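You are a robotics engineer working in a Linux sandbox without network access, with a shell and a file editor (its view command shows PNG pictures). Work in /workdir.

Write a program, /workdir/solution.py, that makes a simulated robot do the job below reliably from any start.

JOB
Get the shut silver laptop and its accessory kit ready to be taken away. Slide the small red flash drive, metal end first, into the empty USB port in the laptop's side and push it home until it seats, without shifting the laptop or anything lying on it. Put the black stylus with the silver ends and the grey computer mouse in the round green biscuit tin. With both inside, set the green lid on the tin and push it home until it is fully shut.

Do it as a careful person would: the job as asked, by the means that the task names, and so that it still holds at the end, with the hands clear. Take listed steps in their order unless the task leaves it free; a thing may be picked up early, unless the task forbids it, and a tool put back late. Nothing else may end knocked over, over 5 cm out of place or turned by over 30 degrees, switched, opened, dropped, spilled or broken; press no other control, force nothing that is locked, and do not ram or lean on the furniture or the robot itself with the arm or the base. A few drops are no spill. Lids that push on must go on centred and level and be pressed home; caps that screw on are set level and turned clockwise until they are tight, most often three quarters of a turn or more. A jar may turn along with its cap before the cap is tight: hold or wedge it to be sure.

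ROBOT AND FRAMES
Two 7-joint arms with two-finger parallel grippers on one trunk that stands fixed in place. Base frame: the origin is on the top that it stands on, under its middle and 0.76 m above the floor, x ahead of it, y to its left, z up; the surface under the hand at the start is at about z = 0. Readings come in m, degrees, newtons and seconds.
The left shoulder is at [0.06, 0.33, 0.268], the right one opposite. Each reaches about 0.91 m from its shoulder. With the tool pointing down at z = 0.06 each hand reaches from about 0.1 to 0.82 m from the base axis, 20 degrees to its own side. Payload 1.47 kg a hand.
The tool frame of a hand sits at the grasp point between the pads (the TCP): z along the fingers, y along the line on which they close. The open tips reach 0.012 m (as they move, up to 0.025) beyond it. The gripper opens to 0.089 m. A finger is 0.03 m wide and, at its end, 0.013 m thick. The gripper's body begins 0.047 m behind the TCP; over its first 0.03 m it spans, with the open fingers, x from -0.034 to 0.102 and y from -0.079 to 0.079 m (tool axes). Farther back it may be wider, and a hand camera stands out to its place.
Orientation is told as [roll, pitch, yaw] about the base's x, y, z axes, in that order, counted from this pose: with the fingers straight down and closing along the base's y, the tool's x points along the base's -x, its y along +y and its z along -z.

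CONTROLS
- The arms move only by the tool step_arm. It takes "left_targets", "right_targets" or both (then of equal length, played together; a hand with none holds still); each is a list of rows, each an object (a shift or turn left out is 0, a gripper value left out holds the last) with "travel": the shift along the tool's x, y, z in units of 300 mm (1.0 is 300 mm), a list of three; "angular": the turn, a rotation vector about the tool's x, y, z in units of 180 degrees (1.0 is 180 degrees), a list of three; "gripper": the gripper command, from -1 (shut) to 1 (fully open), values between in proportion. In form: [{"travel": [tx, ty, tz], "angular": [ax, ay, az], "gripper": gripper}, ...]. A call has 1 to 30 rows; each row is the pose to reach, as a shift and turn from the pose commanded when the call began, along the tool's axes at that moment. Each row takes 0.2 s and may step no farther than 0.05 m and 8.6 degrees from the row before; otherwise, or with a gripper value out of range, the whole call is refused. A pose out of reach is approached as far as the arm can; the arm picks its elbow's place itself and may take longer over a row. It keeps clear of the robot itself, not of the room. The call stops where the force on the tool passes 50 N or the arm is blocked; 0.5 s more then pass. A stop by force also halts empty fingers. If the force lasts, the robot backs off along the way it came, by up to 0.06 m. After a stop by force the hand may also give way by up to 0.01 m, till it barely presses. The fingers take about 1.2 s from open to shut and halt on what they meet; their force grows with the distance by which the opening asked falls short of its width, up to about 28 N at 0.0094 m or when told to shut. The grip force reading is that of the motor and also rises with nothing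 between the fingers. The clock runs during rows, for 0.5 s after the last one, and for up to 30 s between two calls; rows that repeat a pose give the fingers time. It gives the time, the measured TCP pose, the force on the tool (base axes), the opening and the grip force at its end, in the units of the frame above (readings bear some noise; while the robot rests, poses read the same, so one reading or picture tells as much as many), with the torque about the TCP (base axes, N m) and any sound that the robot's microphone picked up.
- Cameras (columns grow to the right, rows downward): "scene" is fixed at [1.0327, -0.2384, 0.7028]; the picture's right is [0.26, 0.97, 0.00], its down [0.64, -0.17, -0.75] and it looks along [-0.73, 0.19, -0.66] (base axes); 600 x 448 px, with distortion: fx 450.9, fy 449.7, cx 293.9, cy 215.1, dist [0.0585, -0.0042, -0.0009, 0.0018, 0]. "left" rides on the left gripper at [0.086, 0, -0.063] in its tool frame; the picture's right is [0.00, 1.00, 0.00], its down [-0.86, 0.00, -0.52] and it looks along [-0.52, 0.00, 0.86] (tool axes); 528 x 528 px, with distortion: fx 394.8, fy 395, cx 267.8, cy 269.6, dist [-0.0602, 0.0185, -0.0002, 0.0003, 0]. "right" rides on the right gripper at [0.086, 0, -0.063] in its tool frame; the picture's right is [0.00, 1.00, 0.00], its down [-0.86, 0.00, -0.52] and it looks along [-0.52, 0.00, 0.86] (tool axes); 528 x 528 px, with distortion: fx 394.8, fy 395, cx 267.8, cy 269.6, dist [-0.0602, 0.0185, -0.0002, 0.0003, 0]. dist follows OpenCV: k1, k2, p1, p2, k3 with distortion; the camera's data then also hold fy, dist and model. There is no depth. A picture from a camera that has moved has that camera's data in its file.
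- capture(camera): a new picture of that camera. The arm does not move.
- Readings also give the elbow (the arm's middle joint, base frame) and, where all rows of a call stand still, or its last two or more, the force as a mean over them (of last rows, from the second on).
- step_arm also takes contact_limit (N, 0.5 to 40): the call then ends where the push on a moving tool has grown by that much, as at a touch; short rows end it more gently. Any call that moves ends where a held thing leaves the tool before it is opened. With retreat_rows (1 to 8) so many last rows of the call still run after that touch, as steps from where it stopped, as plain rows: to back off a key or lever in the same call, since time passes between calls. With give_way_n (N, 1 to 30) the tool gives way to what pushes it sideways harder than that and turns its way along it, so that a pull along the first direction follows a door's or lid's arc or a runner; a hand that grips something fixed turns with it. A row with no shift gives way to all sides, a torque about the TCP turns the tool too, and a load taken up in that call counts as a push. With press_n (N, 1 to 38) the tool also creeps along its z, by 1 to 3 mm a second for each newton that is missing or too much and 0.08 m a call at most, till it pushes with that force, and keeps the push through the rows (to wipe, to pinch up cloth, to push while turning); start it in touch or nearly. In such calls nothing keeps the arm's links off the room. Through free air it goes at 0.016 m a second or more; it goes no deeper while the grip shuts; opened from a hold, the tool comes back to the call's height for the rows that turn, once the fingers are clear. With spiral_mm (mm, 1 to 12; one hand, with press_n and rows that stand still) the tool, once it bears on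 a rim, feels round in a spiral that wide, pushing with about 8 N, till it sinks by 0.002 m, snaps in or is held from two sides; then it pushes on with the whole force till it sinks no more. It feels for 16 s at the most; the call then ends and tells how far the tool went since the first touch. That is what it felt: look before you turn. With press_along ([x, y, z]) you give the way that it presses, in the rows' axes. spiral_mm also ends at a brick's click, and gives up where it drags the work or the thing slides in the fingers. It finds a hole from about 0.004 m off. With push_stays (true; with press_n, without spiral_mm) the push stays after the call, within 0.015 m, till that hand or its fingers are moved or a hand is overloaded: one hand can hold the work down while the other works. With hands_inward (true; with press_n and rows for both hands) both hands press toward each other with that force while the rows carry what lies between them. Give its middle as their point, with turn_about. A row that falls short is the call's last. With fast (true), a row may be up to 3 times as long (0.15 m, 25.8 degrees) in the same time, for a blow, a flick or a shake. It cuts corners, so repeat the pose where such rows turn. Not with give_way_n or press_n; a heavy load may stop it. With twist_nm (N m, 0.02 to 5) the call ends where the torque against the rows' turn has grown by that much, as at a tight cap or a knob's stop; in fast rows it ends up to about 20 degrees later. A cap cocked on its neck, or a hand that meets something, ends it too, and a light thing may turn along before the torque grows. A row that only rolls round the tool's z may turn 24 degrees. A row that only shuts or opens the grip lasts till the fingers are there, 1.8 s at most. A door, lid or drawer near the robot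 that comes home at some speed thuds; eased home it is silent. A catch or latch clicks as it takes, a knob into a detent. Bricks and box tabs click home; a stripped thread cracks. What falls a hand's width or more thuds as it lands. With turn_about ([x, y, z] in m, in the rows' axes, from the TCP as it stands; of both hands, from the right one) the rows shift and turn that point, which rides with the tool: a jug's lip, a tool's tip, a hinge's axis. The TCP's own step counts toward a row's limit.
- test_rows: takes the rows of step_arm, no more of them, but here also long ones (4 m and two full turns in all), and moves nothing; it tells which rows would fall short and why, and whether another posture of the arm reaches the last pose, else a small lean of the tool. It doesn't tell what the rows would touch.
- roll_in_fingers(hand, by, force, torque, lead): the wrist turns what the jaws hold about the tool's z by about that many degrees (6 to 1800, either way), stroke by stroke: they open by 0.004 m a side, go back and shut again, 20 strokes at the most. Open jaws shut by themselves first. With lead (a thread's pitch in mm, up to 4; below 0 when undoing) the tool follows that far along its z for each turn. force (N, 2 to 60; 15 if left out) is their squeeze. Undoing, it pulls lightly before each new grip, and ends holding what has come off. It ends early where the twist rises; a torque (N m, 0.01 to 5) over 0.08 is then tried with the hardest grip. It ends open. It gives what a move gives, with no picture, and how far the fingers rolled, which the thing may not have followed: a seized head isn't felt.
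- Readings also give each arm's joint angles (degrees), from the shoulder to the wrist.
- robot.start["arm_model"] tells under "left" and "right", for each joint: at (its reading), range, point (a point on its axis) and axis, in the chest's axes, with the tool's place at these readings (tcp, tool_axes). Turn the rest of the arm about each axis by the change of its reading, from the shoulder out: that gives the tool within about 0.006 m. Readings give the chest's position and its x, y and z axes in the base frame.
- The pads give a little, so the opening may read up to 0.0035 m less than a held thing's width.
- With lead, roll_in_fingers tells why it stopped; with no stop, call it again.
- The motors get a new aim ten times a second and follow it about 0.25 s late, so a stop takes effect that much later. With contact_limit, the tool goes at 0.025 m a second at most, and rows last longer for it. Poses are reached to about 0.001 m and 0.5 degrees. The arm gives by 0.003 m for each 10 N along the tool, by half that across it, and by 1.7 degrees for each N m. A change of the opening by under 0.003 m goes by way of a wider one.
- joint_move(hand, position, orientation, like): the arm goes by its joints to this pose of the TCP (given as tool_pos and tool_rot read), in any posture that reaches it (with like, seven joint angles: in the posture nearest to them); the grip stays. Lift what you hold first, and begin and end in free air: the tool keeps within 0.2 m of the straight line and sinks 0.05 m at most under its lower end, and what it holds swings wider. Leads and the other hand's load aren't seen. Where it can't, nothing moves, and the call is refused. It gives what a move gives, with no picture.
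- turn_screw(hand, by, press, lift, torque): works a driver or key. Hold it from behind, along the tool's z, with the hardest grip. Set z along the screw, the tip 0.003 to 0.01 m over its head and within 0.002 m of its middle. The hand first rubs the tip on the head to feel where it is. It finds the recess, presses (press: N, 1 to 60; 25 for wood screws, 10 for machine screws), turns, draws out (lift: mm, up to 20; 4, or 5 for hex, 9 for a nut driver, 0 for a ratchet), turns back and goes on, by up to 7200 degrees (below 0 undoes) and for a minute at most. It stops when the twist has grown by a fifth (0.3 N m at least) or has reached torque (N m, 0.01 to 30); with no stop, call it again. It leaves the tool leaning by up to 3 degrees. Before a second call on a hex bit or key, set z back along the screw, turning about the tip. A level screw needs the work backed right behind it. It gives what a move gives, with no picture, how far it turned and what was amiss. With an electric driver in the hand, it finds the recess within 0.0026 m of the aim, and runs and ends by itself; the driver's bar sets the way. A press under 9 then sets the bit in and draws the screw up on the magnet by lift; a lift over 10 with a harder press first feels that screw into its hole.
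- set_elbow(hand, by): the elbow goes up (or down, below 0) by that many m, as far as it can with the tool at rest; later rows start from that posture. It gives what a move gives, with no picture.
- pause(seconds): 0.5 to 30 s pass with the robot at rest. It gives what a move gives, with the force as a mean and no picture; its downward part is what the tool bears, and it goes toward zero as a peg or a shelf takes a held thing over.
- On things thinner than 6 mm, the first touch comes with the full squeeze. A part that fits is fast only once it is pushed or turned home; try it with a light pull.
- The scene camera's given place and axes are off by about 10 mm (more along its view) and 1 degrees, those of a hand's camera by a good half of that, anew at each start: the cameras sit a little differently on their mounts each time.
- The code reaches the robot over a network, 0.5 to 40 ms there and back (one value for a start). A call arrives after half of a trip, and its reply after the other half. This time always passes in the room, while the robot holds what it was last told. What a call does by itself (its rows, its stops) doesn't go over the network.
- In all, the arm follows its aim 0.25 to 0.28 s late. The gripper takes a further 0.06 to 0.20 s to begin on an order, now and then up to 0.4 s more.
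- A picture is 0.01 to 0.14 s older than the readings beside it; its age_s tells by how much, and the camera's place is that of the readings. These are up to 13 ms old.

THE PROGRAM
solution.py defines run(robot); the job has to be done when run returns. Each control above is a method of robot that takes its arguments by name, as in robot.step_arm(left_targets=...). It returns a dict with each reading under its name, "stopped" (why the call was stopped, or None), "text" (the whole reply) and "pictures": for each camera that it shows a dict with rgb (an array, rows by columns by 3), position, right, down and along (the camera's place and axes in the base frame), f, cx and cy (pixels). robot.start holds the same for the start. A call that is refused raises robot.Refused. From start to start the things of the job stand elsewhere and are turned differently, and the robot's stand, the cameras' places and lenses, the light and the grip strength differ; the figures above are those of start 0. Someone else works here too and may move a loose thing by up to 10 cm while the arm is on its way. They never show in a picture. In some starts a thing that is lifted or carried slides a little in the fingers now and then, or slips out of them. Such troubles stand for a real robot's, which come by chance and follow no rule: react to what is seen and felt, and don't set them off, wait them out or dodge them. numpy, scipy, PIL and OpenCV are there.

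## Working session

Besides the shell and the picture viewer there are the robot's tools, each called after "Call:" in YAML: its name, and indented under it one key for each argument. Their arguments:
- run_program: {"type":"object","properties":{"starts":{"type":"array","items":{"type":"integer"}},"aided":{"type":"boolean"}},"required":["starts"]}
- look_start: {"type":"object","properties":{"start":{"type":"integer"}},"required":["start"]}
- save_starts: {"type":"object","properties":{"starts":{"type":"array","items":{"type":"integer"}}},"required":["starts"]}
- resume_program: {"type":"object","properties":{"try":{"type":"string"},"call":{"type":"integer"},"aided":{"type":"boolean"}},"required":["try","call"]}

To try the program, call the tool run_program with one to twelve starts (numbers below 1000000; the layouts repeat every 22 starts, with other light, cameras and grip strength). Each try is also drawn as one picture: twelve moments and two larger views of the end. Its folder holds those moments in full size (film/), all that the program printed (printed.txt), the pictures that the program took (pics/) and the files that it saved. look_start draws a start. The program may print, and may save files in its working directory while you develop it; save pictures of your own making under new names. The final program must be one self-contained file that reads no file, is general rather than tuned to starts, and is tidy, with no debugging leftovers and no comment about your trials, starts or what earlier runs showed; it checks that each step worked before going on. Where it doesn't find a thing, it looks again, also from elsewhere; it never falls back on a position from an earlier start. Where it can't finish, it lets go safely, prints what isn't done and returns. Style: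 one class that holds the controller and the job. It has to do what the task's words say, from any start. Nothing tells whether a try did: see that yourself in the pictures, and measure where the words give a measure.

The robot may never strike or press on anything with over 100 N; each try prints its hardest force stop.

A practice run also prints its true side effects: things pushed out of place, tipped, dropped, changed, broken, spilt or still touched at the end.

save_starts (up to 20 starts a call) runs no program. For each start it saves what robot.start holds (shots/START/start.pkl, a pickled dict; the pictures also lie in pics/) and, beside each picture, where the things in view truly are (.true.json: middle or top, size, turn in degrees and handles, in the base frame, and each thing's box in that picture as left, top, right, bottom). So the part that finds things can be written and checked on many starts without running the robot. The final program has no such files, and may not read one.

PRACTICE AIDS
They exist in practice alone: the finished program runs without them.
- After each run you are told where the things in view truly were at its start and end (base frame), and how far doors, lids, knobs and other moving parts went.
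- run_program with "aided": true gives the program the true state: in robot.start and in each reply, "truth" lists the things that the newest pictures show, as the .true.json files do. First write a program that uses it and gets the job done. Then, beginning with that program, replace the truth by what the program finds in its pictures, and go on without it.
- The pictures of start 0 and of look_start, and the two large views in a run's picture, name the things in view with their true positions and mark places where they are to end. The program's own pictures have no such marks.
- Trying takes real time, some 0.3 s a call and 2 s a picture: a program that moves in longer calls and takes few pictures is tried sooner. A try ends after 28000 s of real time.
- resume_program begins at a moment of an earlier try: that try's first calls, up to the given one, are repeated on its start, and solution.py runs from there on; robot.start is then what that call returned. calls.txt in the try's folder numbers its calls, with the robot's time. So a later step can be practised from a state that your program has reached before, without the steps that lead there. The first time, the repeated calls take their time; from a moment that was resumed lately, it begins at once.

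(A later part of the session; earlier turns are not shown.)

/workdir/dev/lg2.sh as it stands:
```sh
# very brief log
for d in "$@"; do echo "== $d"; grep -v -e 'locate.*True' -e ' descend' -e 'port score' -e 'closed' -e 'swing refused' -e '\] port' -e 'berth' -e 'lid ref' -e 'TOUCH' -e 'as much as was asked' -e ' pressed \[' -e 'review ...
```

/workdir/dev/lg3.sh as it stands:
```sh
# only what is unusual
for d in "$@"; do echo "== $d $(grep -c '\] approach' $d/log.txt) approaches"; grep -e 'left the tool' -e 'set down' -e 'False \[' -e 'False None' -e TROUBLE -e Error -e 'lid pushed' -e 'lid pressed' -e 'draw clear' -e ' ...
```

Call:
run_program:
  starts: [1027,1033,1021,1015,1026,1020,1024,1014,1029,1019,1022,1013]

```text
start 1027: the program ran to its end; ended at 337 s after 197 calls; force stops 0; side effects: none; picture: runs/029_start1027/film.png
truly, at the start (base frame, m): stylus middle [0.225, -0.29, 0.005], turned 105.0 degrees; tin top [0.194, 0.046, 0.004], turned 0.0 degrees; computer mouse middle [0.07, -0.166, 0.019], turned -7.0 degrees; biscuit tin middle [0.194, 0.046, 0.043], turned 0.0 degrees; mug middle [0.43, -0.46, 0.053], turned 115.0 degrees; pencil middle [0.619, -0.394, 0.089], turned -9.0 degrees; stylus stand middle [0.525, -0.36, 0.025], turned -90.0 degrees; pen middle [0.633, -0.422, 0.075], turned 49.0 degrees; memory card middle [0.292, -0.365, 0.001], turned -20.0 degrees; marker pen middle [0.647, -0.383, 0.072], turned 37.0 degrees; flash drive middle [0.436, -0.17, 0.004], turned -90.0 degrees; coaster middle [0.437, -0.476, 0.003], turned -90.0 degrees; kitchen scale tare button middle [0.453, 0.085, 0.06], slid to -0.0 (shut 0.0, open 0.002); pen middle [0.669, -0.378, 0.075], turned -132.0 degrees; pen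 middle [0.659, -0.426, 0.075], turned 111.0 degrees; pencil middle [0.682, -0.405, 0.089], turned 170.0 degrees
truly, at the end (base frame, m): biscuit tin middle [0.194, 0.047, 0.043], turned 0.0 degrees; memory card middle [0.575, -0.052, 0.009], turned 5.0 degrees; flash drive middle [0.604, -0.068, 0.009], turned 5.0 degrees; kitchen scale tare button middle [0.453, 0.085, 0.06], slid to -0.0 (shut 0.0, open 0.002); kitchen scale middle [0.539, 0.14, 0.053], turned -90.0 degrees; laptop lid middle [0.498, 0.1, 0.014], turned to -0.0 degrees (shut 0.0, open 105.0); notebook middle [0.54, 0.14, 0.037], turned 0.0 degrees; laptop middle [0.5, 0.1, 0.007], turned -85.0 degrees; notebook middle [0.54, 0.14, 0.025], turned 0.0 degrees; pencil middle [0.619, -0.394, 0.089], turned -9.0 degrees; pen middle [0.669, -0.378, 0.075], turned -132.0 degrees; marker pen middle [0.647, -0.383, 0.072], turned 37.0 degrees; stylus stand middle [0.525, -0.36, 0.025], turned -90.0 degrees; pencil middle [0.682, -0.405, 0.089], turned 170.0 degrees; pen middle [0.633, -0.422, 0.075], turned 49.0 degrees; pen pot middle [0.65, -0.399, 0.049], turned -70.0 degrees
truly, parts that move: kitchen scale tare button slides from 0 (shut) to 2 (open) mm: -0 at the start, -0 to -0 on the way, -0 at the end; laptop lid turns from 0 (shut) to 105 (open) degrees: -0 at the start, -0 to -0 on the way, -0 at the end; kitchen timer dial turns from 0 (shut) to 355 (open) degrees: 0 at the start, 0 to 0 on the way, 0 at the end
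The drive is plugged in, and the tin is shut with the stylus and the mouse inside.

start 1033: the program ran to its end; ended at 349 s after 207 calls; force stops 0; side effects: none; picture: runs/029_start1033/film.png
truly, at the start (base frame, m): stylus middle [0.396, -0.11, 0.005], turned -138.0 degrees; tin top [0.234, 0.103, 0.004], turned 91.0 degrees; computer mouse middle [0.035, -0.144, 0.019], turned 18.0 degrees; biscuit tin middle [0.234, 0.103, 0.043], turned 91.0 degrees; kitchen scale tare button middle [0.503, 0.235, 0.06], slid to -0.0 (shut 0.0, open 0.002); kitchen scale middle [0.589, 0.29, 0.053], turned -90.0 degrees; laptop lid middle [0.548, 0.25, 0.014], turned to -0.0 degrees (shut 0.0, open 105.0); notebook middle [0.59, 0.29, 0.037], turned 0.0 degrees; laptop middle [0.55, 0.25, 0.007], turned -85.0 degrees; notebook middle [0.59, 0.29, 0.025], turned 0.0 degrees; flash drive middle [0.486, -0.02, 0.004], turned -90.0 degrees; lid middle [0.28, 0.41, 0.017], turned -90.0 degrees; memory card middle [0.342, -0.215, 0.001], turned -20.0 degrees; memory card middle [0.625, 0.098, 0.009], turned 5.0 degrees; mug middle [0.48, -0.31, 0.053], turned 115.0 degrees; stylus stand middle [0.575, -0.21, 0.025], turned -90.0 degrees
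truly, at the end (base frame, m): biscuit tin middle [0.234, 0.103, 0.043], turned 91.0 degrees; memory card middle [0.625, 0.098, 0.009], turned 5.0 degrees; flash drive middle [0.654, 0.082, 0.009], turned 5.0 degrees; kitchen scale tare button middle [0.503, 0.235, 0.06], slid to -0.0 (shut 0.0, open 0.002); kitchen scale middle [0.589, 0.29, 0.053], turned -90.0 degrees; notebook middle [0.59, 0.29, 0.037], turned 0.0 degrees; laptop lid middle [0.548, 0.25, 0.014], turned to -0.0 degrees (shut 0.0, open 105.0); laptop middle [0.55, 0.25, 0.007], turned -85.0 degrees; notebook middle [0.59, 0.29, 0.025], turned 0.0 degrees; pencil middle [0.669, -0.244, 0.089], turned -9.0 degrees; pen middle [0.719, -0.228, 0.075], turned -132.0 degrees; marker pen middle [0.697, -0.233, 0.072], turned 37.0 degrees; stylus stand middle [0.575, -0.21, 0.025], turned -90.0 degrees; pencil middle [0.732, -0.255, 0.089], turned 170.0 degrees; pen middle [0.683, -0.272, 0.075], turned 49.0 degrees; lid middle [0.234, 0.103, 0.088], turned -90.0 degrees
truly, parts that move: kitchen scale tare button slides from 0 (shut) to 2 (open) mm: -0 at the start, -0 to -0 on the way, -0 at the end; laptop lid turns from 0 (shut) to 105 (open) degrees: -0 at the start, -0 to -0 on the way, -0 at the end; kitchen timer dial turns from 0 (shut) to 355 (open) degrees: 0 at the start, 0 to 0 on the way, 0 at the end
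The drive is plugged in, and the tin is shut with the stylus and the mouse inside.

start 1021: the program ran to its end; ended at 434 s after 263 calls; force stops 0; side effects: none; picture: runs/029_start1021/film.png
truly, at the start (base frame, m): stylus middle [0.576, -0.193, 0.005], turned -48.0 degrees; tin top [0.204, 0.061, 0.004], turned -114.0 degrees; computer mouse middle [0.073, -0.194, 0.019], turned 179.0 degrees; biscuit tin middle [0.204, 0.061, 0.043], turned -114.0 degrees; kitchen scale tare button middle [0.453, 0.135, 0.06], slid to -0.0 (shut 0.0, open 0.002); flash drive middle [0.436, -0.12, 0.004], turned -90.0 degrees; kitchen scale middle [0.539, 0.19, 0.053], turned -90.0 degrees; laptop lid middle [0.498, 0.15, 0.014], turned to -0.0 degrees (shut 0.0, open 105.0); notebook middle [0.54, 0.19, 0.037], turned 0.0 degrees; memory card middle [0.292, -0.315, 0.001], turned -20.0 degrees; laptop middle [0.5, 0.15, 0.007], turned -85.0 degrees; notebook middle [0.54, 0.19, 0.025], turned 0.0 degrees; stylus stand middle [0.525, -0.31, 0.025], turned -90.0 degrees; mug middle [0.43, -0.41, 0.053], turned 115.0 degrees; pencil middle [0.619, -0.344, 0.089], turned -9.0 degrees; memory card middle [0.575, -0.002, 0.009], turned 5.0 degrees
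truly, at the end (base frame, m): biscuit tin middle [0.205, 0.061, 0.043], turned -113.0 degrees; flash drive middle [0.604, -0.018, 0.009], turned 5.0 degrees; memory card middle [0.575, -0.002, 0.009], turned 5.0 degrees; kitchen scale tare button middle [0.453, 0.135, 0.06], slid to -0.0 (shut 0.0, open 0.002); kitchen scale middle [0.539, 0.19, 0.053], turned -90.0 degrees; laptop lid middle [0.498, 0.15, 0.014], turned to -0.0 degrees (shut 0.0, open 105.0); notebook middle [0.54, 0.19, 0.037], turned 0.0 degrees; laptop middle [0.5, 0.15, 0.007], turned -85.0 degrees; notebook middle [0.54, 0.19, 0.025], turned 0.0 degrees; pencil middle [0.619, -0.344, 0.089], turned -9.0 degrees; pen middle [0.669, -0.328, 0.075], turned -132.0 degrees; marker pen middle [0.647, -0.333, 0.072], turned 37.0 degrees; pencil middle [0.682, -0.355, 0.089], turned 170.0 degrees; stylus stand middle [0.525, -0.31, 0.025], turned -90.0 degrees; pen middle [0.633, -0.372, 0.075], turned 49.0 degrees; pen middle [0.659, -0.376, 0.075], turned 111.0 degrees
truly, parts that move: kitchen scale tare button slides from 0 (shut) to 2 (open) mm: -0 at the start, -0 to -0 on the way, -0 at the end; laptop lid turns from 0 (shut) to 105 (open) degrees: -0 at the start, -0 to -0 on the way, -0 at the end; kitchen timer dial turns from 0 (shut) to 355 (open) degrees: 0 at the start, 0 to 0 on the way, 0 at the end
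The drive is plugged in, and the tin is shut with the stylus and the mouse inside.

start 1015: the program ran to its end; ended at 344 s after 210 calls; force stops 0; side effects: none; picture: runs/029_start1015/film.png
truly, at the start (base frame, m): stylus middle [0.544, 0.03, 0.005], turned 7.0 degrees; tin top [0.238, -0.015, 0.004], turned -93.0 degrees; computer mouse middle [0.154, -0.195, 0.019], turned 127.0 degrees; biscuit tin middle [0.238, -0.015, 0.043], turned -93.0 degrees; kitchen scale tare button middle [0.503, 0.235, 0.06], slid to -0.0 (shut 0.0, open 0.002); kitchen scale middle [0.589, 0.29, 0.053], turned -90.0 degrees; notebook middle [0.59, 0.29, 0.037], turned 0.0 degrees; laptop lid middle [0.548, 0.25, 0.014], turned to -0.0 degrees (shut 0.0, open 105.0); notebook middle [0.59, 0.29, 0.025], turned 0.0 degrees; laptop middle [0.55, 0.25, 0.007], turned -85.0 degrees; lid middle [0.28, 0.41, 0.017], turned -90.0 degrees; flash drive middle [0.486, -0.02, 0.004], turned -90.0 degrees; memory card middle [0.342, -0.215, 0.001], turned -20.0 degrees; mug middle [0.48, -0.31, 0.053], turned 115.0 degrees; stylus stand middle [0.575, -0.21, 0.025], turned -90.0 degrees; memory card middle [0.625, 0.098, 0.009], turned 5.0 degrees
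truly, at the end (base frame, m): biscuit tin middle [0.238, -0.016, 0.043], turned -93.0 degrees; memory card middle [0.625, 0.098, 0.009], turned 5.0 degrees; flash drive middle [0.653, 0.082, 0.009], turned 5.0 degrees; kitchen scale tare button middle [0.503, 0.235, 0.06], slid to -0.0 (shut 0.0, open 0.002); kitchen scale middle [0.589, 0.29, 0.053], turned -90.0 degrees; notebook middle [0.59, 0.29, 0.037], turned 0.0 degrees; laptop lid middle [0.548, 0.25, 0.014], turned to -0.0 degrees (shut 0.0, open 105.0); laptop middle [0.55, 0.25, 0.007], turned -85.0 degrees; notebook middle [0.59, 0.29, 0.025], turned 0.0 degrees; pencil middle [0.669, -0.244, 0.089], turned -9.0 degrees; pen middle [0.719, -0.228, 0.075], turned -132.0 degrees; marker pen middle [0.697, -0.233, 0.072], turned 37.0 degrees; stylus stand middle [0.575, -0.21, 0.025], turned -90.0 degrees; pencil middle [0.732, -0.255, 0.089], turned 170.0 degrees; pen middle [0.683, -0.272, 0.075], turned 49.0 degrees; pen pot middle [0.7, -0.25, 0.049], turned -70.0 degrees
truly, parts that move: kitchen scale tare button slides from 0 (shut) to 2 (open) mm: -0 at the start, -0 to -0 on the way, -0 at the end; laptop lid turns from 0 (shut) to 105 (open) degrees: -0 at the start, -0 to -0 on the way, -0 at the end; kitchen timer dial turns from 0 (shut) to 355 (open) degrees: 0 at the start, 0 to 0 on the way, 0 at the end
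The drive is plugged in, and the tin is shut with the stylus and the mouse inside.

start 1026: the program ran to its end; ended at 341 s after 202 calls; force stops 0; side effects: none; picture: runs/029_start1026/film.png
truly, at the start (base frame, m): stylus middle [0.38, -0.257, 0.005], turned 83.0 degrees; computer mouse middle [0.142, -0.203, 0.019], turned 71.0 degrees; biscuit tin middle [0.23, -0.03, 0.043], turned -82.0 degrees; kitchen scale tare button middle [0.503, 0.235, 0.06], slid to -0.0 (shut 0.0, open 0.002); kitchen scale middle [0.589, 0.29, 0.053], turned -90.0 degrees; laptop lid middle [0.548, 0.25, 0.014], turned to -0.0 degrees (shut 0.0, open 105.0); memory card middle [0.342, -0.215, 0.001], turned -20.0 degrees; notebook middle [0.59, 0.29, 0.037], turned 0.0 degrees; laptop middle [0.55, 0.25, 0.007], turned -85.0 degrees; notebook middle [0.59, 0.29, 0.025], turned 0.0 degrees; mug middle [0.48, -0.31, 0.053], turned 115.0 degrees; flash drive middle [0.486, -0.02, 0.004], turned -90.0 degrees; stylus stand middle [0.575, -0.21, 0.025], turned -90.0 degrees; stylus middle [0.262, -0.31, 0.005], turned -82.0 degrees; lid middle [0.28, 0.41, 0.017], turned -90.0 degrees; memory card middle [0.625, 0.098, 0.009], turned 5.0 degrees
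truly, at the end (base frame, m): biscuit tin middle [0.231, -0.031, 0.043], turned -82.0 degrees; memory card middle [0.625, 0.099, 0.009], turned 5.0 degrees; flash drive middle [0.654, 0.082, 0.009], turned 5.0 degrees; kitchen scale tare button middle [0.503, 0.235, 0.06], slid to -0.0 (shut 0.0, open 0.002); kitchen scale middle [0.589, 0.29, 0.053], turned -90.0 degrees; notebook middle [0.59, 0.29, 0.037], turned 0.0 degrees; laptop lid middle [0.548, 0.25, 0.014], turned to -0.0 degrees (shut 0.0, open 105.0); laptop middle [0.55, 0.25, 0.007], turned -85.0 degrees; notebook middle [0.59, 0.29, 0.025], turned 0.0 degrees; pencil middle [0.669, -0.244, 0.089], turned -9.0 degrees; pen middle [0.719, -0.228, 0.075], turned -132.0 degrees; marker pen middle [0.697, -0.233, 0.072], turned 37.0 degrees; stylus stand middle [0.575, -0.21, 0.025], turned -90.0 degrees; pencil middle [0.732, -0.255, 0.089], turned 170.0 degrees; pen pot middle [0.7, -0.249, 0.049], turned -70.0 degrees; pen middle [0.709, -0.276, 0.075], turned 111.0 degrees
truly, parts that move: kitchen scale tare button slides from 0 (shut) to 2 (open) mm: -0 at the start, -0 to -0 on the way, -0 at the end; laptop lid turns from 0 (shut) to 105 (open) degrees: -0 at the start, -0 to -0 on the way, -0 at the end; kitchen timer dial turns from 0 (shut) to 355 (open) degrees: 0 at the start, 0 to 0 on the way, 0 at the end
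The drive is plugged in, and the tin is shut with the stylus and the mouse inside.

start 1020: the program ran to its end; ended at 593 s after 352 calls; force stops 0; side effects: none; picture: runs/029_start1020/film.png
truly, at the start (base frame, m): stylus middle [0.64, -0.207, 0.005], turned 19.0 degrees; tin top [0.212, 0.019, 0.004], turned 166.0 degrees; computer mouse middle [0.198, -0.255, 0.019], turned -29.0 degrees; biscuit tin middle [0.212, 0.019, 0.043], turned 166.0 degrees; kitchen scale tare button middle [0.503, 0.085, 0.06], slid to -0.0 (shut 0.0, open 0.002); kitchen scale middle [0.589, 0.14, 0.053], turned -90.0 degrees; laptop lid middle [0.548, 0.1, 0.014], turned to -0.0 degrees (shut 0.0, open 105.0); notebook middle [0.59, 0.14, 0.037], turned 0.0 degrees; lid middle [0.28, 0.26, 0.017], turned -90.0 degrees; laptop middle [0.55, 0.1, 0.007], turned -85.0 degrees; notebook middle [0.59, 0.14, 0.025], turned 0.0 degrees; flash drive middle [0.486, -0.17, 0.004], turned -90.0 degrees; memory card middle [0.342, -0.365, 0.001], turned -20.0 degrees; memory card middle [0.625, -0.052, 0.009], turned 5.0 degrees; mug middle [0.48, -0.46, 0.053], turned 115.0 degrees; stylus middle [0.262, -0.46, 0.005], turned -82.0 degrees
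truly, at the end (base frame, m): biscuit tin middle [0.213, 0.018, 0.043], turned 166.0 degrees; memory card middle [0.625, -0.052, 0.009], turned 5.0 degrees; flash drive middle [0.654, -0.068, 0.009], turned 5.0 degrees; kitchen scale tare button middle [0.503, 0.085, 0.06], slid to -0.0 (shut 0.0, open 0.002); folded glasses middle [0.228, 0.82, 0.021], turned -86.0 degrees; kitchen scale middle [0.589, 0.14, 0.053], turned -90.0 degrees; laptop lid middle [0.548, 0.1, 0.014], turned to -0.0 degrees (shut 0.0, open 105.0); notebook middle [0.59, 0.14, 0.037], turned 0.0 degrees; laptop middle [0.55, 0.1, 0.007], turned -85.0 degrees; notebook middle [0.59, 0.14, 0.025], turned 0.0 degrees; pencil middle [0.669, -0.394, 0.089], turned -9.0 degrees; pen middle [0.719, -0.378, 0.075], turned -132.0 degrees; marker pen middle [0.697, -0.383, 0.072], turned 37.0 degrees; power bank middle [0.315, 0.72, 0.012], turned -90.0 degrees; stylus stand middle [0.575, -0.36, 0.025], turned -90.0 degrees; pencil middle [0.732, -0.405, 0.089], turned 170.0 degrees
truly, parts that move: kitchen scale tare button slides from 0 (shut) to 2 (open) mm: -0 at the start, -0 to -0 on the way, -0 at the end; laptop lid turns from 0 (shut) to 105 (open) degrees: -0 at the start, -0 to -0 on the way, -0 at the end; kitchen timer dial turns from 0 (shut) to 355 (open) degrees: 0 at the start, 0 to 0 on the way, 0 at the end
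The drive is plugged in, and the tin is shut with the stylus and the mouse inside.

start 1024: the program ran to its end; ended at 394 s after 232 calls; force stops 0; side effects: none; picture: runs/029_start1024/film.png
truly, at the start (base frame, m): stylus middle [0.319, -0.363, 0.005], turned -86.0 degrees; tin top [0.209, -0.152, 0.004], turned -172.0 degrees; computer mouse middle [0.106, -0.518, 0.019], turned -165.0 degrees; biscuit tin middle [0.209, -0.152, 0.043], turned -172.0 degrees; mug middle [0.48, -0.61, 0.053], turned 115.0 degrees; kitchen scale tare button middle [0.503, -0.065, 0.06], slid to -0.0 (shut 0.0, open 0.002); memory card middle [0.342, -0.515, 0.001], turned -20.0 degrees; stylus stand middle [0.575, -0.51, 0.025], turned -90.0 degrees; coaster middle [0.488, -0.626, 0.003], turned -90.0 degrees; pencil middle [0.669, -0.544, 0.089], turned -9.0 degrees; kitchen scale middle [0.589, -0.01, 0.053], turned -90.0 degrees; stylus middle [0.262, -0.61, 0.005], turned -82.0 degrees; flash drive middle [0.486, -0.32, 0.004], turned -90.0 degrees; pen middle [0.683, -0.572, 0.075], turned 49.0 degrees; laptop lid middle [0.548, -0.05, 0.014], turned to -0.0 degrees (shut 0.0, open 105.0); notebook middle [0.59, -0.01, 0.037], turned 0.0 degrees
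truly, at the end (base frame, m): biscuit tin middle [0.211, -0.15, 0.043], turned -172.0 degrees; memory card middle [0.625, -0.202, 0.009], turned 5.0 degrees; flash drive middle [0.654, -0.218, 0.009], turned 5.0 degrees; kitchen scale tare button middle [0.503, -0.065, 0.06], slid to -0.0 (shut 0.0, open 0.002); kitchen scale middle [0.589, -0.01, 0.053], turned -90.0 degrees; laptop lid middle [0.548, -0.05, 0.014], turned to -0.0 degrees (shut 0.0, open 105.0); notebook middle [0.59, -0.01, 0.037], turned 0.0 degrees; laptop middle [0.55, -0.05, 0.007], turned -85.0 degrees; notebook middle [0.59, -0.01, 0.025], turned 0.0 degrees; pencil middle [0.669, -0.544, 0.089], turned -9.0 degrees; pen middle [0.719, -0.528, 0.075], turned -132.0 degrees; marker pen middle [0.697, -0.533, 0.072], turned 37.0 degrees; stylus stand middle [0.575, -0.51, 0.025], turned -90.0 degrees; pen pot middle [0.7, -0.549, 0.049], turned -70.0 degrees; power bank middle [0.315, 0.57, 0.012], turned -90.0 degrees
truly, parts that move: kitchen scale tare button slides from 0 (shut) to 2 (open) mm: -0 at the start, -0 to -0 on the way, -0 at the end; laptop lid turns from 0 (shut) to 105 (open) degrees: -0 at the start, -0 to -0 on the way, -0 at the end
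The drive is plugged in, and the tin is shut with the stylus and the mouse inside.

start 1014: the program ran to its end; ended at 373 s after 211 calls; force stops 0; side effects: none; picture: runs/029_start1014/film.png
truly, at the start (base frame, m): stylus middle [0.438, -0.164, 0.005], turned 97.0 degrees; tin top [0.281, 0.082, 0.004], turned -87.0 degrees; computer mouse middle [0.087, -0.175, 0.019], turned 151.0 degrees; biscuit tin middle [0.281, 0.082, 0.043], turned -87.0 degrees; kitchen scale tare button middle [0.503, 0.235, 0.06], slid to -0.0 (shut 0.0, open 0.002); kitchen scale middle [0.589, 0.29, 0.053], turned -90.0 degrees; laptop lid middle [0.548, 0.25, 0.014], turned to -0.0 degrees (shut 0.0, open 105.0); flash drive middle [0.486, -0.02, 0.004], turned -90.0 degrees; notebook middle [0.59, 0.29, 0.037], turned 0.0 degrees; laptop middle [0.55, 0.25, 0.007], turned -85.0 degrees; notebook middle [0.59, 0.29, 0.025], turned 0.0 degrees; memory card middle [0.342, -0.215, 0.001], turned -20.0 degrees; lid middle [0.28, 0.41, 0.017], turned -90.0 degrees; mug middle [0.48, -0.31, 0.053], turned 115.0 degrees; stylus stand middle [0.575, -0.21, 0.025], turned -90.0 degrees; memory card middle [0.625, 0.098, 0.009], turned 5.0 degrees
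truly, at the end (base frame, m): biscuit tin middle [0.282, 0.082, 0.043], turned -87.0 degrees; memory card middle [0.623, 0.098, 0.009], turned 5.0 degrees; flash drive middle [0.652, 0.082, 0.009], turned 5.0 degrees; kitchen scale tare button middle [0.502, 0.236, 0.06], slid to -0.0 (shut 0.0, open 0.002); kitchen scale middle [0.588, 0.29, 0.053], turned -90.0 degrees; notebook middle [0.589, 0.29, 0.037], turned 0.0 degrees; laptop lid middle [0.548, 0.25, 0.014], turned to -0.0 degrees (shut 0.0, open 105.0); laptop middle [0.549, 0.25, 0.007], turned -85.0 degrees; notebook middle [0.589, 0.29, 0.025], turned 0.0 degrees; lid middle [0.282, 0.082, 0.088], turned -90.0 degrees; pencil middle [0.669, -0.244, 0.089], turned -9.0 degrees; marker pen middle [0.697, -0.233, 0.072], turned 37.0 degrees; stylus stand middle [0.575, -0.21, 0.025], turned -90.0 degrees; pen middle [0.683, -0.272, 0.075], turned 49.0 degrees; pen pot middle [0.7, -0.25, 0.049], turned -70.0 degrees
truly, parts that move: kitchen scale tare button slides from 0 (shut) to 2 (open) mm: -0 at the start, -0 to -0 on the way, -0 at the end; laptop lid turns from 0 (shut) to 105 (open) degrees: -0 at the start, -0 to -0 on the way, -0 at the end; kitchen timer dial turns from 0 (shut) to 355 (open) degrees: 0 at the start, 0 to 0 on the way, 0 at the end
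The drive is plugged in, and the tin is shut with the stylus and the mouse inside.

start 1029: the program ran to its end; ended at 427 s after 248 calls; force stops 0; side effects: none; picture: runs/029_start1029/film.png
truly, at the start (base frame, m): stylus middle [0.507, -0.067, 0.005], turned 43.0 degrees; tin top [0.173, 0.007, 0.004], turned 99.0 degrees; computer mouse middle [0.058, -0.186, 0.019], turned -30.0 degrees; biscuit tin middle [0.173, 0.007, 0.043], turned 99.0 degrees; pencil middle [0.619, -0.194, 0.089], turned -9.0 degrees; mug middle [0.43, -0.26, 0.053], turned 115.0 degrees; stylus stand middle [0.525, -0.16, 0.025], turned -90.0 degrees; kitchen scale tare button middle [0.453, 0.285, 0.06], slid to -0.0 (shut 0.0, open 0.002); pen middle [0.633, -0.222, 0.075], turned 49.0 degrees; marker pen middle [0.647, -0.183, 0.072], turned 37.0 degrees; pen middle [0.669, -0.178, 0.075], turned -132.0 degrees; pen middle [0.659, -0.226, 0.075], turned 111.0 degrees; coaster middle [0.437, -0.276, 0.003], turned -90.0 degrees; pencil middle [0.682, -0.205, 0.089], turned 170.0 degrees; memory card middle [0.292, -0.165, 0.001], turned -20.0 degrees; pen pot middle [0.65, -0.199, 0.049], turned -70.0 degrees
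truly, at the end (base frame, m): biscuit tin middle [0.175, 0.005, 0.043], turned 99.0 degrees; memory card middle [0.575, 0.148, 0.009], turned 5.0 degrees; flash drive middle [0.604, 0.132, 0.009], turned 5.0 degrees; kitchen scale tare button middle [0.453, 0.285, 0.06], slid to -0.0 (shut 0.0, open 0.002); kitchen scale middle [0.539, 0.34, 0.053], turned -90.0 degrees; notebook middle [0.54, 0.34, 0.037], turned 0.0 degrees; laptop lid middle [0.498, 0.3, 0.014], turned to -0.0 degrees (shut 0.0, open 105.0); laptop middle [0.5, 0.3, 0.007], turned -85.0 degrees; notebook middle [0.54, 0.34, 0.025], turned 0.0 degrees; pencil middle [0.619, -0.194, 0.089], turned -9.0 degrees; pen middle [0.669, -0.178, 0.075], turned -132.0 degrees; marker pen middle [0.647, -0.183, 0.072], turned 37.0 degrees; stylus stand middle [0.525, -0.16, 0.025], turned -90.0 degrees; pencil middle [0.682, -0.205, 0.089], turned 170.0 degrees; pen middle [0.633, -0.222, 0.075], turned 49.0 degrees; pen pot middle [0.65, -0.199, 0.049], turned -70.0 degrees
truly, parts that move: kitchen scale tare button slides from 0 (shut) to 2 (open) mm: -0 at the start, -0 to -0 on the way, -0 at the end; laptop lid turns from 0 (shut) to 105 (open) degrees: -0 at the start, -0 to -0 on the way, -0 at the end; kitchen timer dial turns from 0 (shut) to 355 (open) degrees: 0 at the start, 0 to 0 on the way, 0 at the end
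The drive is plugged in, and the tin is shut with the stylus and the mouse inside.

start 1019: the program ran to its end; ended at 336 s after 190 calls; force stops 0; side effects: none; picture: runs/029_start1019/film.png
truly, at the start (base frame, m): stylus middle [0.523, -0.15, 0.005], turned -39.0 degrees; tin top [0.24, 0.078, 0.004], turned 101.0 degrees; computer mouse middle [0.032, -0.205, 0.019], turned 70.0 degrees; biscuit tin middle [0.24, 0.078, 0.043], turned 101.0 degrees; kitchen scale tare button middle [0.453, 0.185, 0.06], slid to -0.0 (shut 0.0, open 0.002); kitchen scale middle [0.539, 0.24, 0.053], turned -90.0 degrees; laptop lid middle [0.498, 0.2, 0.014], turned to -0.0 degrees (shut 0.0, open 105.0); notebook middle [0.54, 0.24, 0.037], turned 0.0 degrees; laptop middle [0.5, 0.2, 0.007], turned -85.0 degrees; notebook middle [0.54, 0.24, 0.025], turned 0.0 degrees; flash drive middle [0.436, -0.07, 0.004], turned -90.0 degrees; memory card middle [0.292, -0.265, 0.001], turned -20.0 degrees; mug middle [0.43, -0.36, 0.053], turned 115.0 degrees; stylus stand middle [0.525, -0.26, 0.025], turned -90.0 degrees; pencil middle [0.619, -0.294, 0.089], turned -9.0 degrees; memory card middle [0.575, 0.048, 0.009], turned 5.0 degrees
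truly, at the end (base frame, m): biscuit tin middle [0.239, 0.078, 0.043], turned 101.0 degrees; memory card middle [0.575, 0.048, 0.009], turned 5.0 degrees; flash drive middle [0.604, 0.032, 0.009], turned 5.0 degrees; kitchen scale tare button middle [0.453, 0.185, 0.06], slid to -0.0 (shut 0.0, open 0.002); kitchen scale middle [0.539, 0.24, 0.053], turned -90.0 degrees; notebook middle [0.54, 0.24, 0.037], turned 0.0 degrees; laptop lid middle [0.498, 0.2, 0.014], turned to -0.0 degrees (shut 0.0, open 105.0); laptop middle [0.5, 0.2, 0.007], turned -85.0 degrees; notebook middle [0.54, 0.24, 0.025], turned 0.0 degrees; lid middle [0.239, 0.078, 0.088], turned -90.0 degrees; pencil middle [0.619, -0.294, 0.089], turned -9.0 degrees; pen middle [0.669, -0.278, 0.075], turned -132.0 degrees; marker pen middle [0.647, -0.283, 0.072], turned 37.0 degrees; stylus stand middle [0.525, -0.26, 0.025], turned -90.0 degrees; pencil middle [0.682, -0.305, 0.089], turned 170.0 degrees; pen middle [0.633, -0.322, 0.075], turned 49.0 degrees
truly, parts that move: kitchen scale tare button slides from 0 (shut) to 2 (open) mm: -0 at the start, -0 to -0 on the way, -0 at the end; laptop lid turns from 0 (shut) to 105 (open) degrees: -0 at the start, -0 to -0 on the way, -0 at the end; kitchen timer dial turns from 0 (shut) to 355 (open) degrees: 0 at the start, 0 to 0 on the way, 0 at the end
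The drive is plugged in, and the tin is shut with the stylus and the mouse inside.

start 1022: the program ran to its end; ended at 333 s after 190 calls; force stops 0; side effects: none; picture: runs/029_start1022/film.png
truly, at the start (base frame, m): stylus middle [0.399, -0.213, 0.005], turned -11.0 degrees; computer mouse middle [0.072, -0.189, 0.019], turned 112.0 degrees; biscuit tin middle [0.18, -0.001, 0.043], turned -87.0 degrees; kitchen scale tare button middle [0.503, 0.135, 0.06], slid to -0.0 (shut 0.0, open 0.002); memory card middle [0.342, -0.315, 0.001], turned -20.0 degrees; mug middle [0.48, -0.41, 0.053], turned 115.0 degrees; flash drive middle [0.486, -0.12, 0.004], turned -90.0 degrees; kitchen scale middle [0.589, 0.19, 0.053], turned -90.0 degrees; stylus stand middle [0.575, -0.31, 0.025], turned -90.0 degrees; laptop lid middle [0.548, 0.15, 0.014], turned to -0.0 degrees (shut 0.0, open 105.0); pencil middle [0.669, -0.344, 0.089], turned -9.0 degrees; notebook middle [0.59, 0.19, 0.037], turned 0.0 degrees; coaster middle [0.487, -0.426, 0.003], turned -90.0 degrees; stylus middle [0.262, -0.41, 0.005], turned -82.0 degrees; laptop middle [0.55, 0.15, 0.007], turned -85.0 degrees; notebook middle [0.59, 0.19, 0.025], turned 0.0 degrees
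truly, at the end (base frame, m): biscuit tin middle [0.18, -0.001, 0.043], turned -87.0 degrees; flash drive middle [0.654, -0.018, 0.009], turned 5.0 degrees; memory card middle [0.625, -0.002, 0.009], turned 5.0 degrees; kitchen scale tare button middle [0.503, 0.135, 0.06], slid to -0.0 (shut 0.0, open 0.002); kitchen scale middle [0.589, 0.19, 0.053], turned -90.0 degrees; laptop lid middle [0.548, 0.15, 0.014], turned to -0.0 degrees (shut 0.0, open 105.0); notebook middle [0.59, 0.19, 0.037], turned 0.0 degrees; laptop middle [0.55, 0.15, 0.007], turned -85.0 degrees; notebook middle [0.59, 0.19, 0.025], turned 0.0 degrees; pencil middle [0.669, -0.344, 0.089], turned -9.0 degrees; pen middle [0.719, -0.328, 0.075], turned -132.0 degrees; marker pen middle [0.697, -0.333, 0.072], turned 37.0 degrees; pencil middle [0.732, -0.355, 0.089], turned 170.0 degrees; stylus stand middle [0.575, -0.31, 0.025], turned -90.0 degrees; pen middle [0.683, -0.372, 0.075], turned 49.0 degrees; pen middle [0.709, -0.376, 0.075], turned 111.0 degrees
truly, parts that move: kitchen scale tare button slides from 0 (shut) to 2 (open) mm: -0 at the start, -0 to -0 on the way, -0 at the end; laptop lid turns from 0 (shut) to 105 (open) degrees: -0 at the start, -0 to -0 on the way, -0 at the end; kitchen timer dial turns from 0 (shut) to 355 (open) degrees: 0 at the start, 0 to 0 on the way, 0 at the end
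The drive is plugged in, and the tin is shut with the stylus and the mouse inside.

start 1013: the program ran to its end; ended at 432 s after 247 calls; force stops 0; side effects: none; picture: runs/029_start1013/film.png
truly, at the start (base frame, m): stylus middle [0.42, -0.522, 0.005], turned -180.0 degrees; computer mouse middle [0.165, -0.528, 0.019], turned -109.0 degrees; biscuit tin middle [0.191, -0.124, 0.043], turned -168.0 degrees; charging plug middle [0.45, 0.376, 0.004], turned 180.0 degrees; charging cord middle [0.373, 0.434, 0.002]; mug middle [0.48, -0.61, 0.053], turned 115.0 degrees; power bank middle [0.315, 0.57, 0.012], turned -90.0 degrees; memory card middle [0.342, -0.515, 0.001], turned -20.0 degrees; eraser middle [0.57, 0.61, 0.006], turned -65.0 degrees; stylus middle [0.262, -0.61, 0.005], turned -82.0 degrees; coaster middle [0.487, -0.626, 0.003], turned -90.0 degrees; pencil middle [0.669, -0.544, 0.089], turned -9.0 degrees; blue cap middle [0.705, 0.471, 0.018], turned 2.0 degrees; stylus stand middle [0.575, -0.51, 0.025], turned -90.0 degrees; pen middle [0.683, -0.572, 0.075], turned 49.0 degrees; card tube middle [0.702, 0.568, 0.018], turned 2.0 degrees
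truly, at the end (base frame, m): biscuit tin middle [0.191, -0.123, 0.043], turned -168.0 degrees; memory card middle [0.625, -0.202, 0.009], turned 5.0 degrees; flash drive middle [0.653, -0.218, 0.009], turned 5.0 degrees; kitchen scale tare button middle [0.503, -0.065, 0.06], slid to -0.0 (shut 0.0, open 0.002); kitchen scale middle [0.589, -0.01, 0.053], turned -90.0 degrees; laptop lid middle [0.548, -0.05, 0.014], turned to -0.0 degrees (shut 0.0, open 105.0); notebook middle [0.59, -0.01, 0.037], turned 0.0 degrees; laptop middle [0.55, -0.05, 0.007], turned -85.0 degrees; notebook middle [0.59, -0.01, 0.025], turned 0.0 degrees; pencil middle [0.669, -0.544, 0.089], turned -9.0 degrees; pen middle [0.719, -0.528, 0.075], turned -132.0 degrees; marker pen middle [0.697, -0.533, 0.072], turned 37.0 degrees; stylus stand middle [0.575, -0.51, 0.025], turned -90.0 degrees; pen middle [0.683, -0.572, 0.075], turned 49.0 degrees; pen pot middle [0.7, -0.55, 0.049], turned -70.0 degrees
truly, parts that move: kitchen scale tare button slides from 0 (shut) to 2 (open) mm: -0 at the start, -0 to -0 on the way, -0 at the end; laptop lid turns from 0 (shut) to 105 (open) degrees: -0 at the start, -0 to -0 on the way, -0 at the end
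The drive is plugged in, and the tin is shut with the stylus and the mouse inside.
```

```bash
cd /workdir; sh dev/lg3.sh runs/029_* | grep -v -e 'lid pushed.*True'
```

```text
== runs/029_start1013 6 approaches
[137] set down drive True 0.0147
[200] set down drive True 0.0146
[412] lid pressed 0.0005
== runs/029_start1014 5 approaches
[156] set down drive True 0.0152
[352] lid pressed 0.0009
== runs/029_start1015 5 approaches
[331] lid pressed 0.0004
== runs/029_start1019 4 approaches
[237] draw clear [-0.0022 0.0093]
[294] draw clear [0.0208 0.0036]
[313] lid pressed 0.0005
== runs/029_start1020 7 approaches
[149] set down drive True 0.0149
[223] set down drive True 0.0152
[295] set down drive True 0.0149
[442] locate tin False [0.212 0.0183 0.0001]
[455] locate tin False [ 0.2122 0.018 -0.0001]
[462] stop right [ 0.2491 0.026 0.1109 -151.2 35.1 -0.6 ] the held thing left the tool None
[470] set down mouse False 0.0
[478] in tin mouse 0.73 [-0.001 0.033 72. ]
[530] locate mouse False [ 0.2358 -0.0128 97.2816]
[575] lid pressed 0.0005
== runs/029_start1021 7 approaches
[144] set down drive True 0.015
[304] draw clear [0.0012 0.0136]
[359] draw clear [ 0.022 -0.0026]
[363] stop left [ 0.267 0.2723 0.176 179.8 -11.8 0.4 ] the held thing left the tool None
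[363] set down lid False 0.0
[418] lid pressed 0.0004
== runs/029_start1022 4 approaches
[316] lid pressed 0.0005
== runs/029_start1024 6 approaches
[138] set down drive True 0.0147
[323] in tin mouse 0.88 [ 0.022 0.024 52. ]
[366] lid pressed 0.0005
== runs/029_start1026 5 approaches
[134] set down drive True 0.0147
[325] lid pressed 0.0005
== runs/029_start1027 4 approaches
[255] locate tin False [0.1935 0.0457 0.0001]
[275] in tin mouse 0.83 [-0.014 -0.031 68. ]
[302] draw clear [ 0.0097 -0.004 ]
[320] lid pressed 0.0001
== runs/029_start1029 5 approaches
[235] draw clear [-0.0001 0.0031]
[269] set down mouse True 0.0603
[297] in tin mouse 0.62 [ 0.011 0.049 168. ]
[330] draw clear [0. 0.004]
[403] lid pressed 0.0005
== runs/029_start1033 5 approaches
[133] set down drive True 0.0154
[328] lid pressed 0.0006
```

```bash
cd /workdir; sed -n '/closed drive/,/approach stylus/p' runs/029_start1014/log.txt | cut -c1-200; echo; sed -n '/approach mouse/,/approach lid/p' runs/029_start1020/log.txt | sed 's/np.float64//g' | cut -c1-170; echo;  sed -n '/approach mouse/,/approach lid/p' runs/029_start1029/log.txt | sed 's/np.float64//g'| cut -c1-170
```

```text
[122]  closed drive 0.0152 [ 0.4663 -0.0194  0.0271  0.2     0.1    -0.1   ]
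[136] at port: slide 0.03435290580095664 -0.11196502608098771 [ 0.0002  0.0004  0.0001 -0.0691  0.      0.    ]
[136]   port score 1.2469701766967773 0.000400000000000034 0.009200000000000007
[155]  pressed [ 0.6605  0.0507  0.0311 94.9     0.9     3.1   ] None  [[0.8, -6.72, 0.62], [0.0049, 0.0008, -0.0014]]
[155] depth -0.000783885527062426 [ 0.6522  0.0958 95.0691]
[156] set down drive True 0.0152
[158]   stop left [ 0.6624  0.043   0.0281 95.4     0.3     2.8   ] stopped in row 2 (left hand): the force on the tool changed by as much as was asked; the c None
[166]   locate drive True [ 0.6622  0.0562 95.4725] 0.85/0.99 0.00/0.51
[171] approach drive left (-0.013, 0, 0, 0) (np.float64(0.3), np.float64(1.3), np.float64(0.219), 0) [ 24.  48.   4.  39.  -3.  92. -58.]
[174]   locate drive True [ 0.662   0.056  95.5999] 0.74/0.85 0.74/0.85
[174]  descend drive shift [-0.1767 -0.2198  0.      0.1274  0.      0.    ]
[183]   locate drive True [ 0.6616  0.0561 95.664 ] 0.62/1.00 0.62/1.00
[183]  descend drive shift [-0.4372  0.1346  0.      0.064   0.      0.    ]
[185]  closed drive 0.0146 [ 0.6636  0.0431  0.0255 95.5     0.      0.1   ]
[189] at port: slide -0.5249999790000012 -0.3474100254024508 [ 0.0004 -0.001   0.0003 -0.0691 -0.1    -0.4   ]
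[189]   port score 0.5556678771972656 0.0022000000000000387 0.010800000000000008
[195]  pressed [ 0.6531  0.0622  0.0314 94.7     0.4     0.1   ] snap it sank and bears again, or is held from two sides [[0.65, -4.39, 0.26], [-0.0001, 0.012, -0.0003]]
[195] depth 0.009618624011030415 [ 0.6505  0.0976 95.0691]
[205]   locate stylus True [ 0.44   -0.1628 97.6151] 0.90/0.91 0.90/0.89
[215] approach stylus right (0, 180, 12, 0) (np.float64(0.0), np.float64(0.0), np.float64(0.108), 0) [  6. -14.  10. 126.  16.  67. -88.]

[419] approach mouse right (0, 0, 35, 0) ((0.71), (0.0), (0.032), (0.003)) [  2. -42.  33. 141.   1. 105. 143.]
[422]   locate mouse True [ 0.1986 -0.2561 58.4543] 0.93/0.89 0.93/0.89
[422]  descend mouse shift [ 0.6352 -0.2301  0.      0.0409  0.      0.    ]
[430]   locate mouse True [ 0.1966 -0.2538 66.9816] 0.62/0.98 0.62/1.00
[430]  descend mouse shift [-2.8538  2.7836  0.      8.5273  0.      0.    ]
[432]  closed mouse 0.0622 [ 0.2019 -0.2505  0.0274 58.2    35.      0.3   ]
[432] berth mouse 0.88 ((1.6646691434279353), array([  0.2476,   0.026 ,   0.0315, 208.2   ,  35.    ,   0.    ]))
[442]   locate tin False [0.212  0.0183 0.0001]
[445]   locate tin True [ 0.2122  0.018  -0.0001] 0.45/0.66 0.62/0.66
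[449]   stop right [   0.2478    0.0271    0.1129 -151.8      34.8       0.1   ] stopped in row 2 (right hand): the force on the tool changed by as much as was asked; the
[450]   stop right [   0.2476    0.0261    0.1098 -151.8      34.8       0.1   ] stopped in row 1 (right hand): the force on the tool changed by as much as was asked; the
[451]   stop right [   0.248     0.0259    0.1082 -151.8      34.8       0.1   ] stopped in row 1 (right hand): the force on the tool changed by as much as was asked; the
[451] berth mouse 0.88 ((1.664956662672256), array([  0.2477,   0.0257,   0.0315, 208.2   ,  35.    ,   0.    ]))
[455]   locate tin False [ 0.2122  0.018  -0.0001]
[458]   locate tin True [ 0.2122  0.018  -0.0001] 0.43/0.63 0.62/0.63
[462]   stop right [   0.2491    0.026     0.1109 -151.2      35.1      -0.6   ] stopped in row 2 (right hand): the held thing left the tool; the commanded pose is now th
[463]   stop right [   0.2492    0.0266    0.1105 -151.3      35.1      -0.5   ] stopped in row 1 (right hand): the force on the tool changed by as much as was asked; the
[463] berth mouse 0.88 ((1.0598948735969647), array([ 0.2362, -0.0127,  0.0523, 88.2   , 13.    ,  0.3   ]))
[470] set down mouse False 0.0
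[478]   locate tin True [0.2123 0.0182 0.    ] 0.99/1.00 0.99/1.00
[478] in tin mouse 0.73 [-0.001  0.033 72.   ]
[530]   locate mouse False [ 0.2358 -0.0128 97.2816]
[537]   locate lid True [ 0.2804  0.2589 -0.0001] 0.88/1.00 0.88/1.00
[548] approach lid left (0, 150, 0, 0) ((0.0), (0.0), (0.086), 0) [ 17. -51.   0. 150.   0.  81. -12.]

[222] approach mouse left (0.012, 0, 25, 0) ((1.35), (0.2), (0.016), (0.021)) [ 80.  -9.   4. 127.  22.  43. -51.]
[224]   locate mouse True [ 0.0583 -0.187  57.6956] 0.94/0.89 0.94/0.89
[224]  descend mouse shift [-0.2409 -0.3288  0.     -0.3663  0.      0.    ]
[233]   locate mouse True [ 0.0565 -0.1844 66.4159] 0.70/0.98 0.70/0.98
[233]  descend mouse shift [-4.0294  3.7947  0.      8.7204  0.      0.    ]
[235]  closed mouse 0.0607 [ 0.0675 -0.1755  0.0258 57.4    24.9     0.    ]
[235] draw clear [-0.0001  0.0031]
[236] berth mouse 0.47 ((1.5501440772888124), array([  0.1991,   0.0159,   0.0298, 222.4   ,  24.8   ,  -0.    ]))
[246]   locate tin True [0.1733 0.0071 0.0001] 0.62/0.64
[250]   stop left [   0.1976    0.0163    0.1044 -137.3      24.4       0.    ] stopped in row 2 (left hand): the force on the tool changed by as much as was asked; the c
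[251]   stop left [   0.1976    0.0166    0.0999 -137.3      24.4       0.1   ] stopped in row 1 (left hand): the force on the tool changed by as much as was asked; the c
[252]   stop left [   0.1979    0.0159    0.0987 -137.3      24.4       0.    ] stopped in row 1 (left hand): the force on the tool changed by as much as was asked; the c
[252] berth mouse 0.47 ((1.5509574219279132), array([  0.1985,   0.0166,   0.0298, 222.4   ,  24.8   ,  -0.    ]))
[256]   locate tin True [0.1742 0.0077 0.    ] 0.62/0.66
[259]   stop left [   0.2013    0.0165    0.1013 -137.5      24.5       0.1   ] stopped in row 2 (left hand): the force on the tool changed by as much as was asked; the c
[260]   stop left [   0.2014    0.0162    0.1004 -137.5      24.5       0.1   ] stopped in row 1 (left hand): the force on the tool changed by as much as was asked; the c
[260] berth mouse 0.47 ((1.5508405615487746), array([  0.1994,   0.0171,   0.0298, 222.4   ,  24.8   ,  -0.    ]))
[264]   locate tin True [0.1742 0.0079 0.    ] 0.62/0.66
[268]   stop left [   0.1999    0.0171    0.0969 -137.7      25.1       0.1   ] stopped in row 3 (left hand): the force on the tool changed by as much as was asked; the c
[269]   stop left [   0.2003    0.0171    0.0948 -137.6      25.1       0.1   ] stopped in row 1 (left hand): the force on the tool changed by as much as was asked; the c
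[269] set down mouse True 0.0603
[281]   stop left [ 0.0654 -0.1726  0.0342 57.8    24.7    -0.    ] stopped in row 5 (left hand): the force on the tool changed by as much as was asked; the c None
[282]   stop left [ 0.0661 -0.1723  0.0334 57.7    24.7     0.    ] stopped in row 3 (left hand): the force on the tool changed by as much as was asked; the c None
[297]   locate tin True [ 0.1747  0.007  -0.0001] 0.92/0.99 0.92/0.99
[297] in tin mouse 0.62 [  0.011   0.049 168.   ]
[309]   locate mouse True [ 0.0585 -0.1875 62.1987] 0.94/0.89 0.94/0.88
[317] approach mouse left (0.012, 0, 25, 0) ((1.42), (0.2), (0.017), (0.022)) [ 63. -10.  21. 127.  26.  44. -49.]
[320]   locate mouse True [ 0.0578 -0.1878 62.8929] 0.93/0.89 0.93/0.89
[320]  descend mouse shift [-0.8266 -0.2059  0.      0.6941  0.      0.    ]
[328]   locate mouse True [ 0.0612 -0.1877 54.1279] 0.69/0.99 0.69/0.99
[328]  descend mouse shift [ 5.5043 -1.2178  0.     -8.765   0.      0.    ]
[330]  closed mouse 0.0605 [ 0.0625 -0.174   0.0255 63.     24.8     0.    ]
[330] draw clear [0.    0.004]
[332] berth mouse 0.47 ((1.1089209119467254), array([ 0.1907, -0.0121,  0.0429, 93.    , 13.    ,  0.    ]))
[337]   locate tin True [ 0.1737  0.0084 -0.0001] 0.51/0.70 0.62/0.70
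[344]  lowered -0.0027494255548624336 0.0605
[357]   locate tin True [ 0.1746  0.007  -0.0002] 0.90/0.99 0.90/0.99
[357] in tin mouse 0.98 [ 0.014 -0.031 92.   ]
[368]   locate lid True [ 0.2305  0.4604 -0.0001] 0.97/1.00 0.97/1.00
[374] approach lid left (0, 210, -12, 0) ((0.3), (0.0), (0.287), 0) [-22. -43. -10. 144.  -7.  91.   2.]
```

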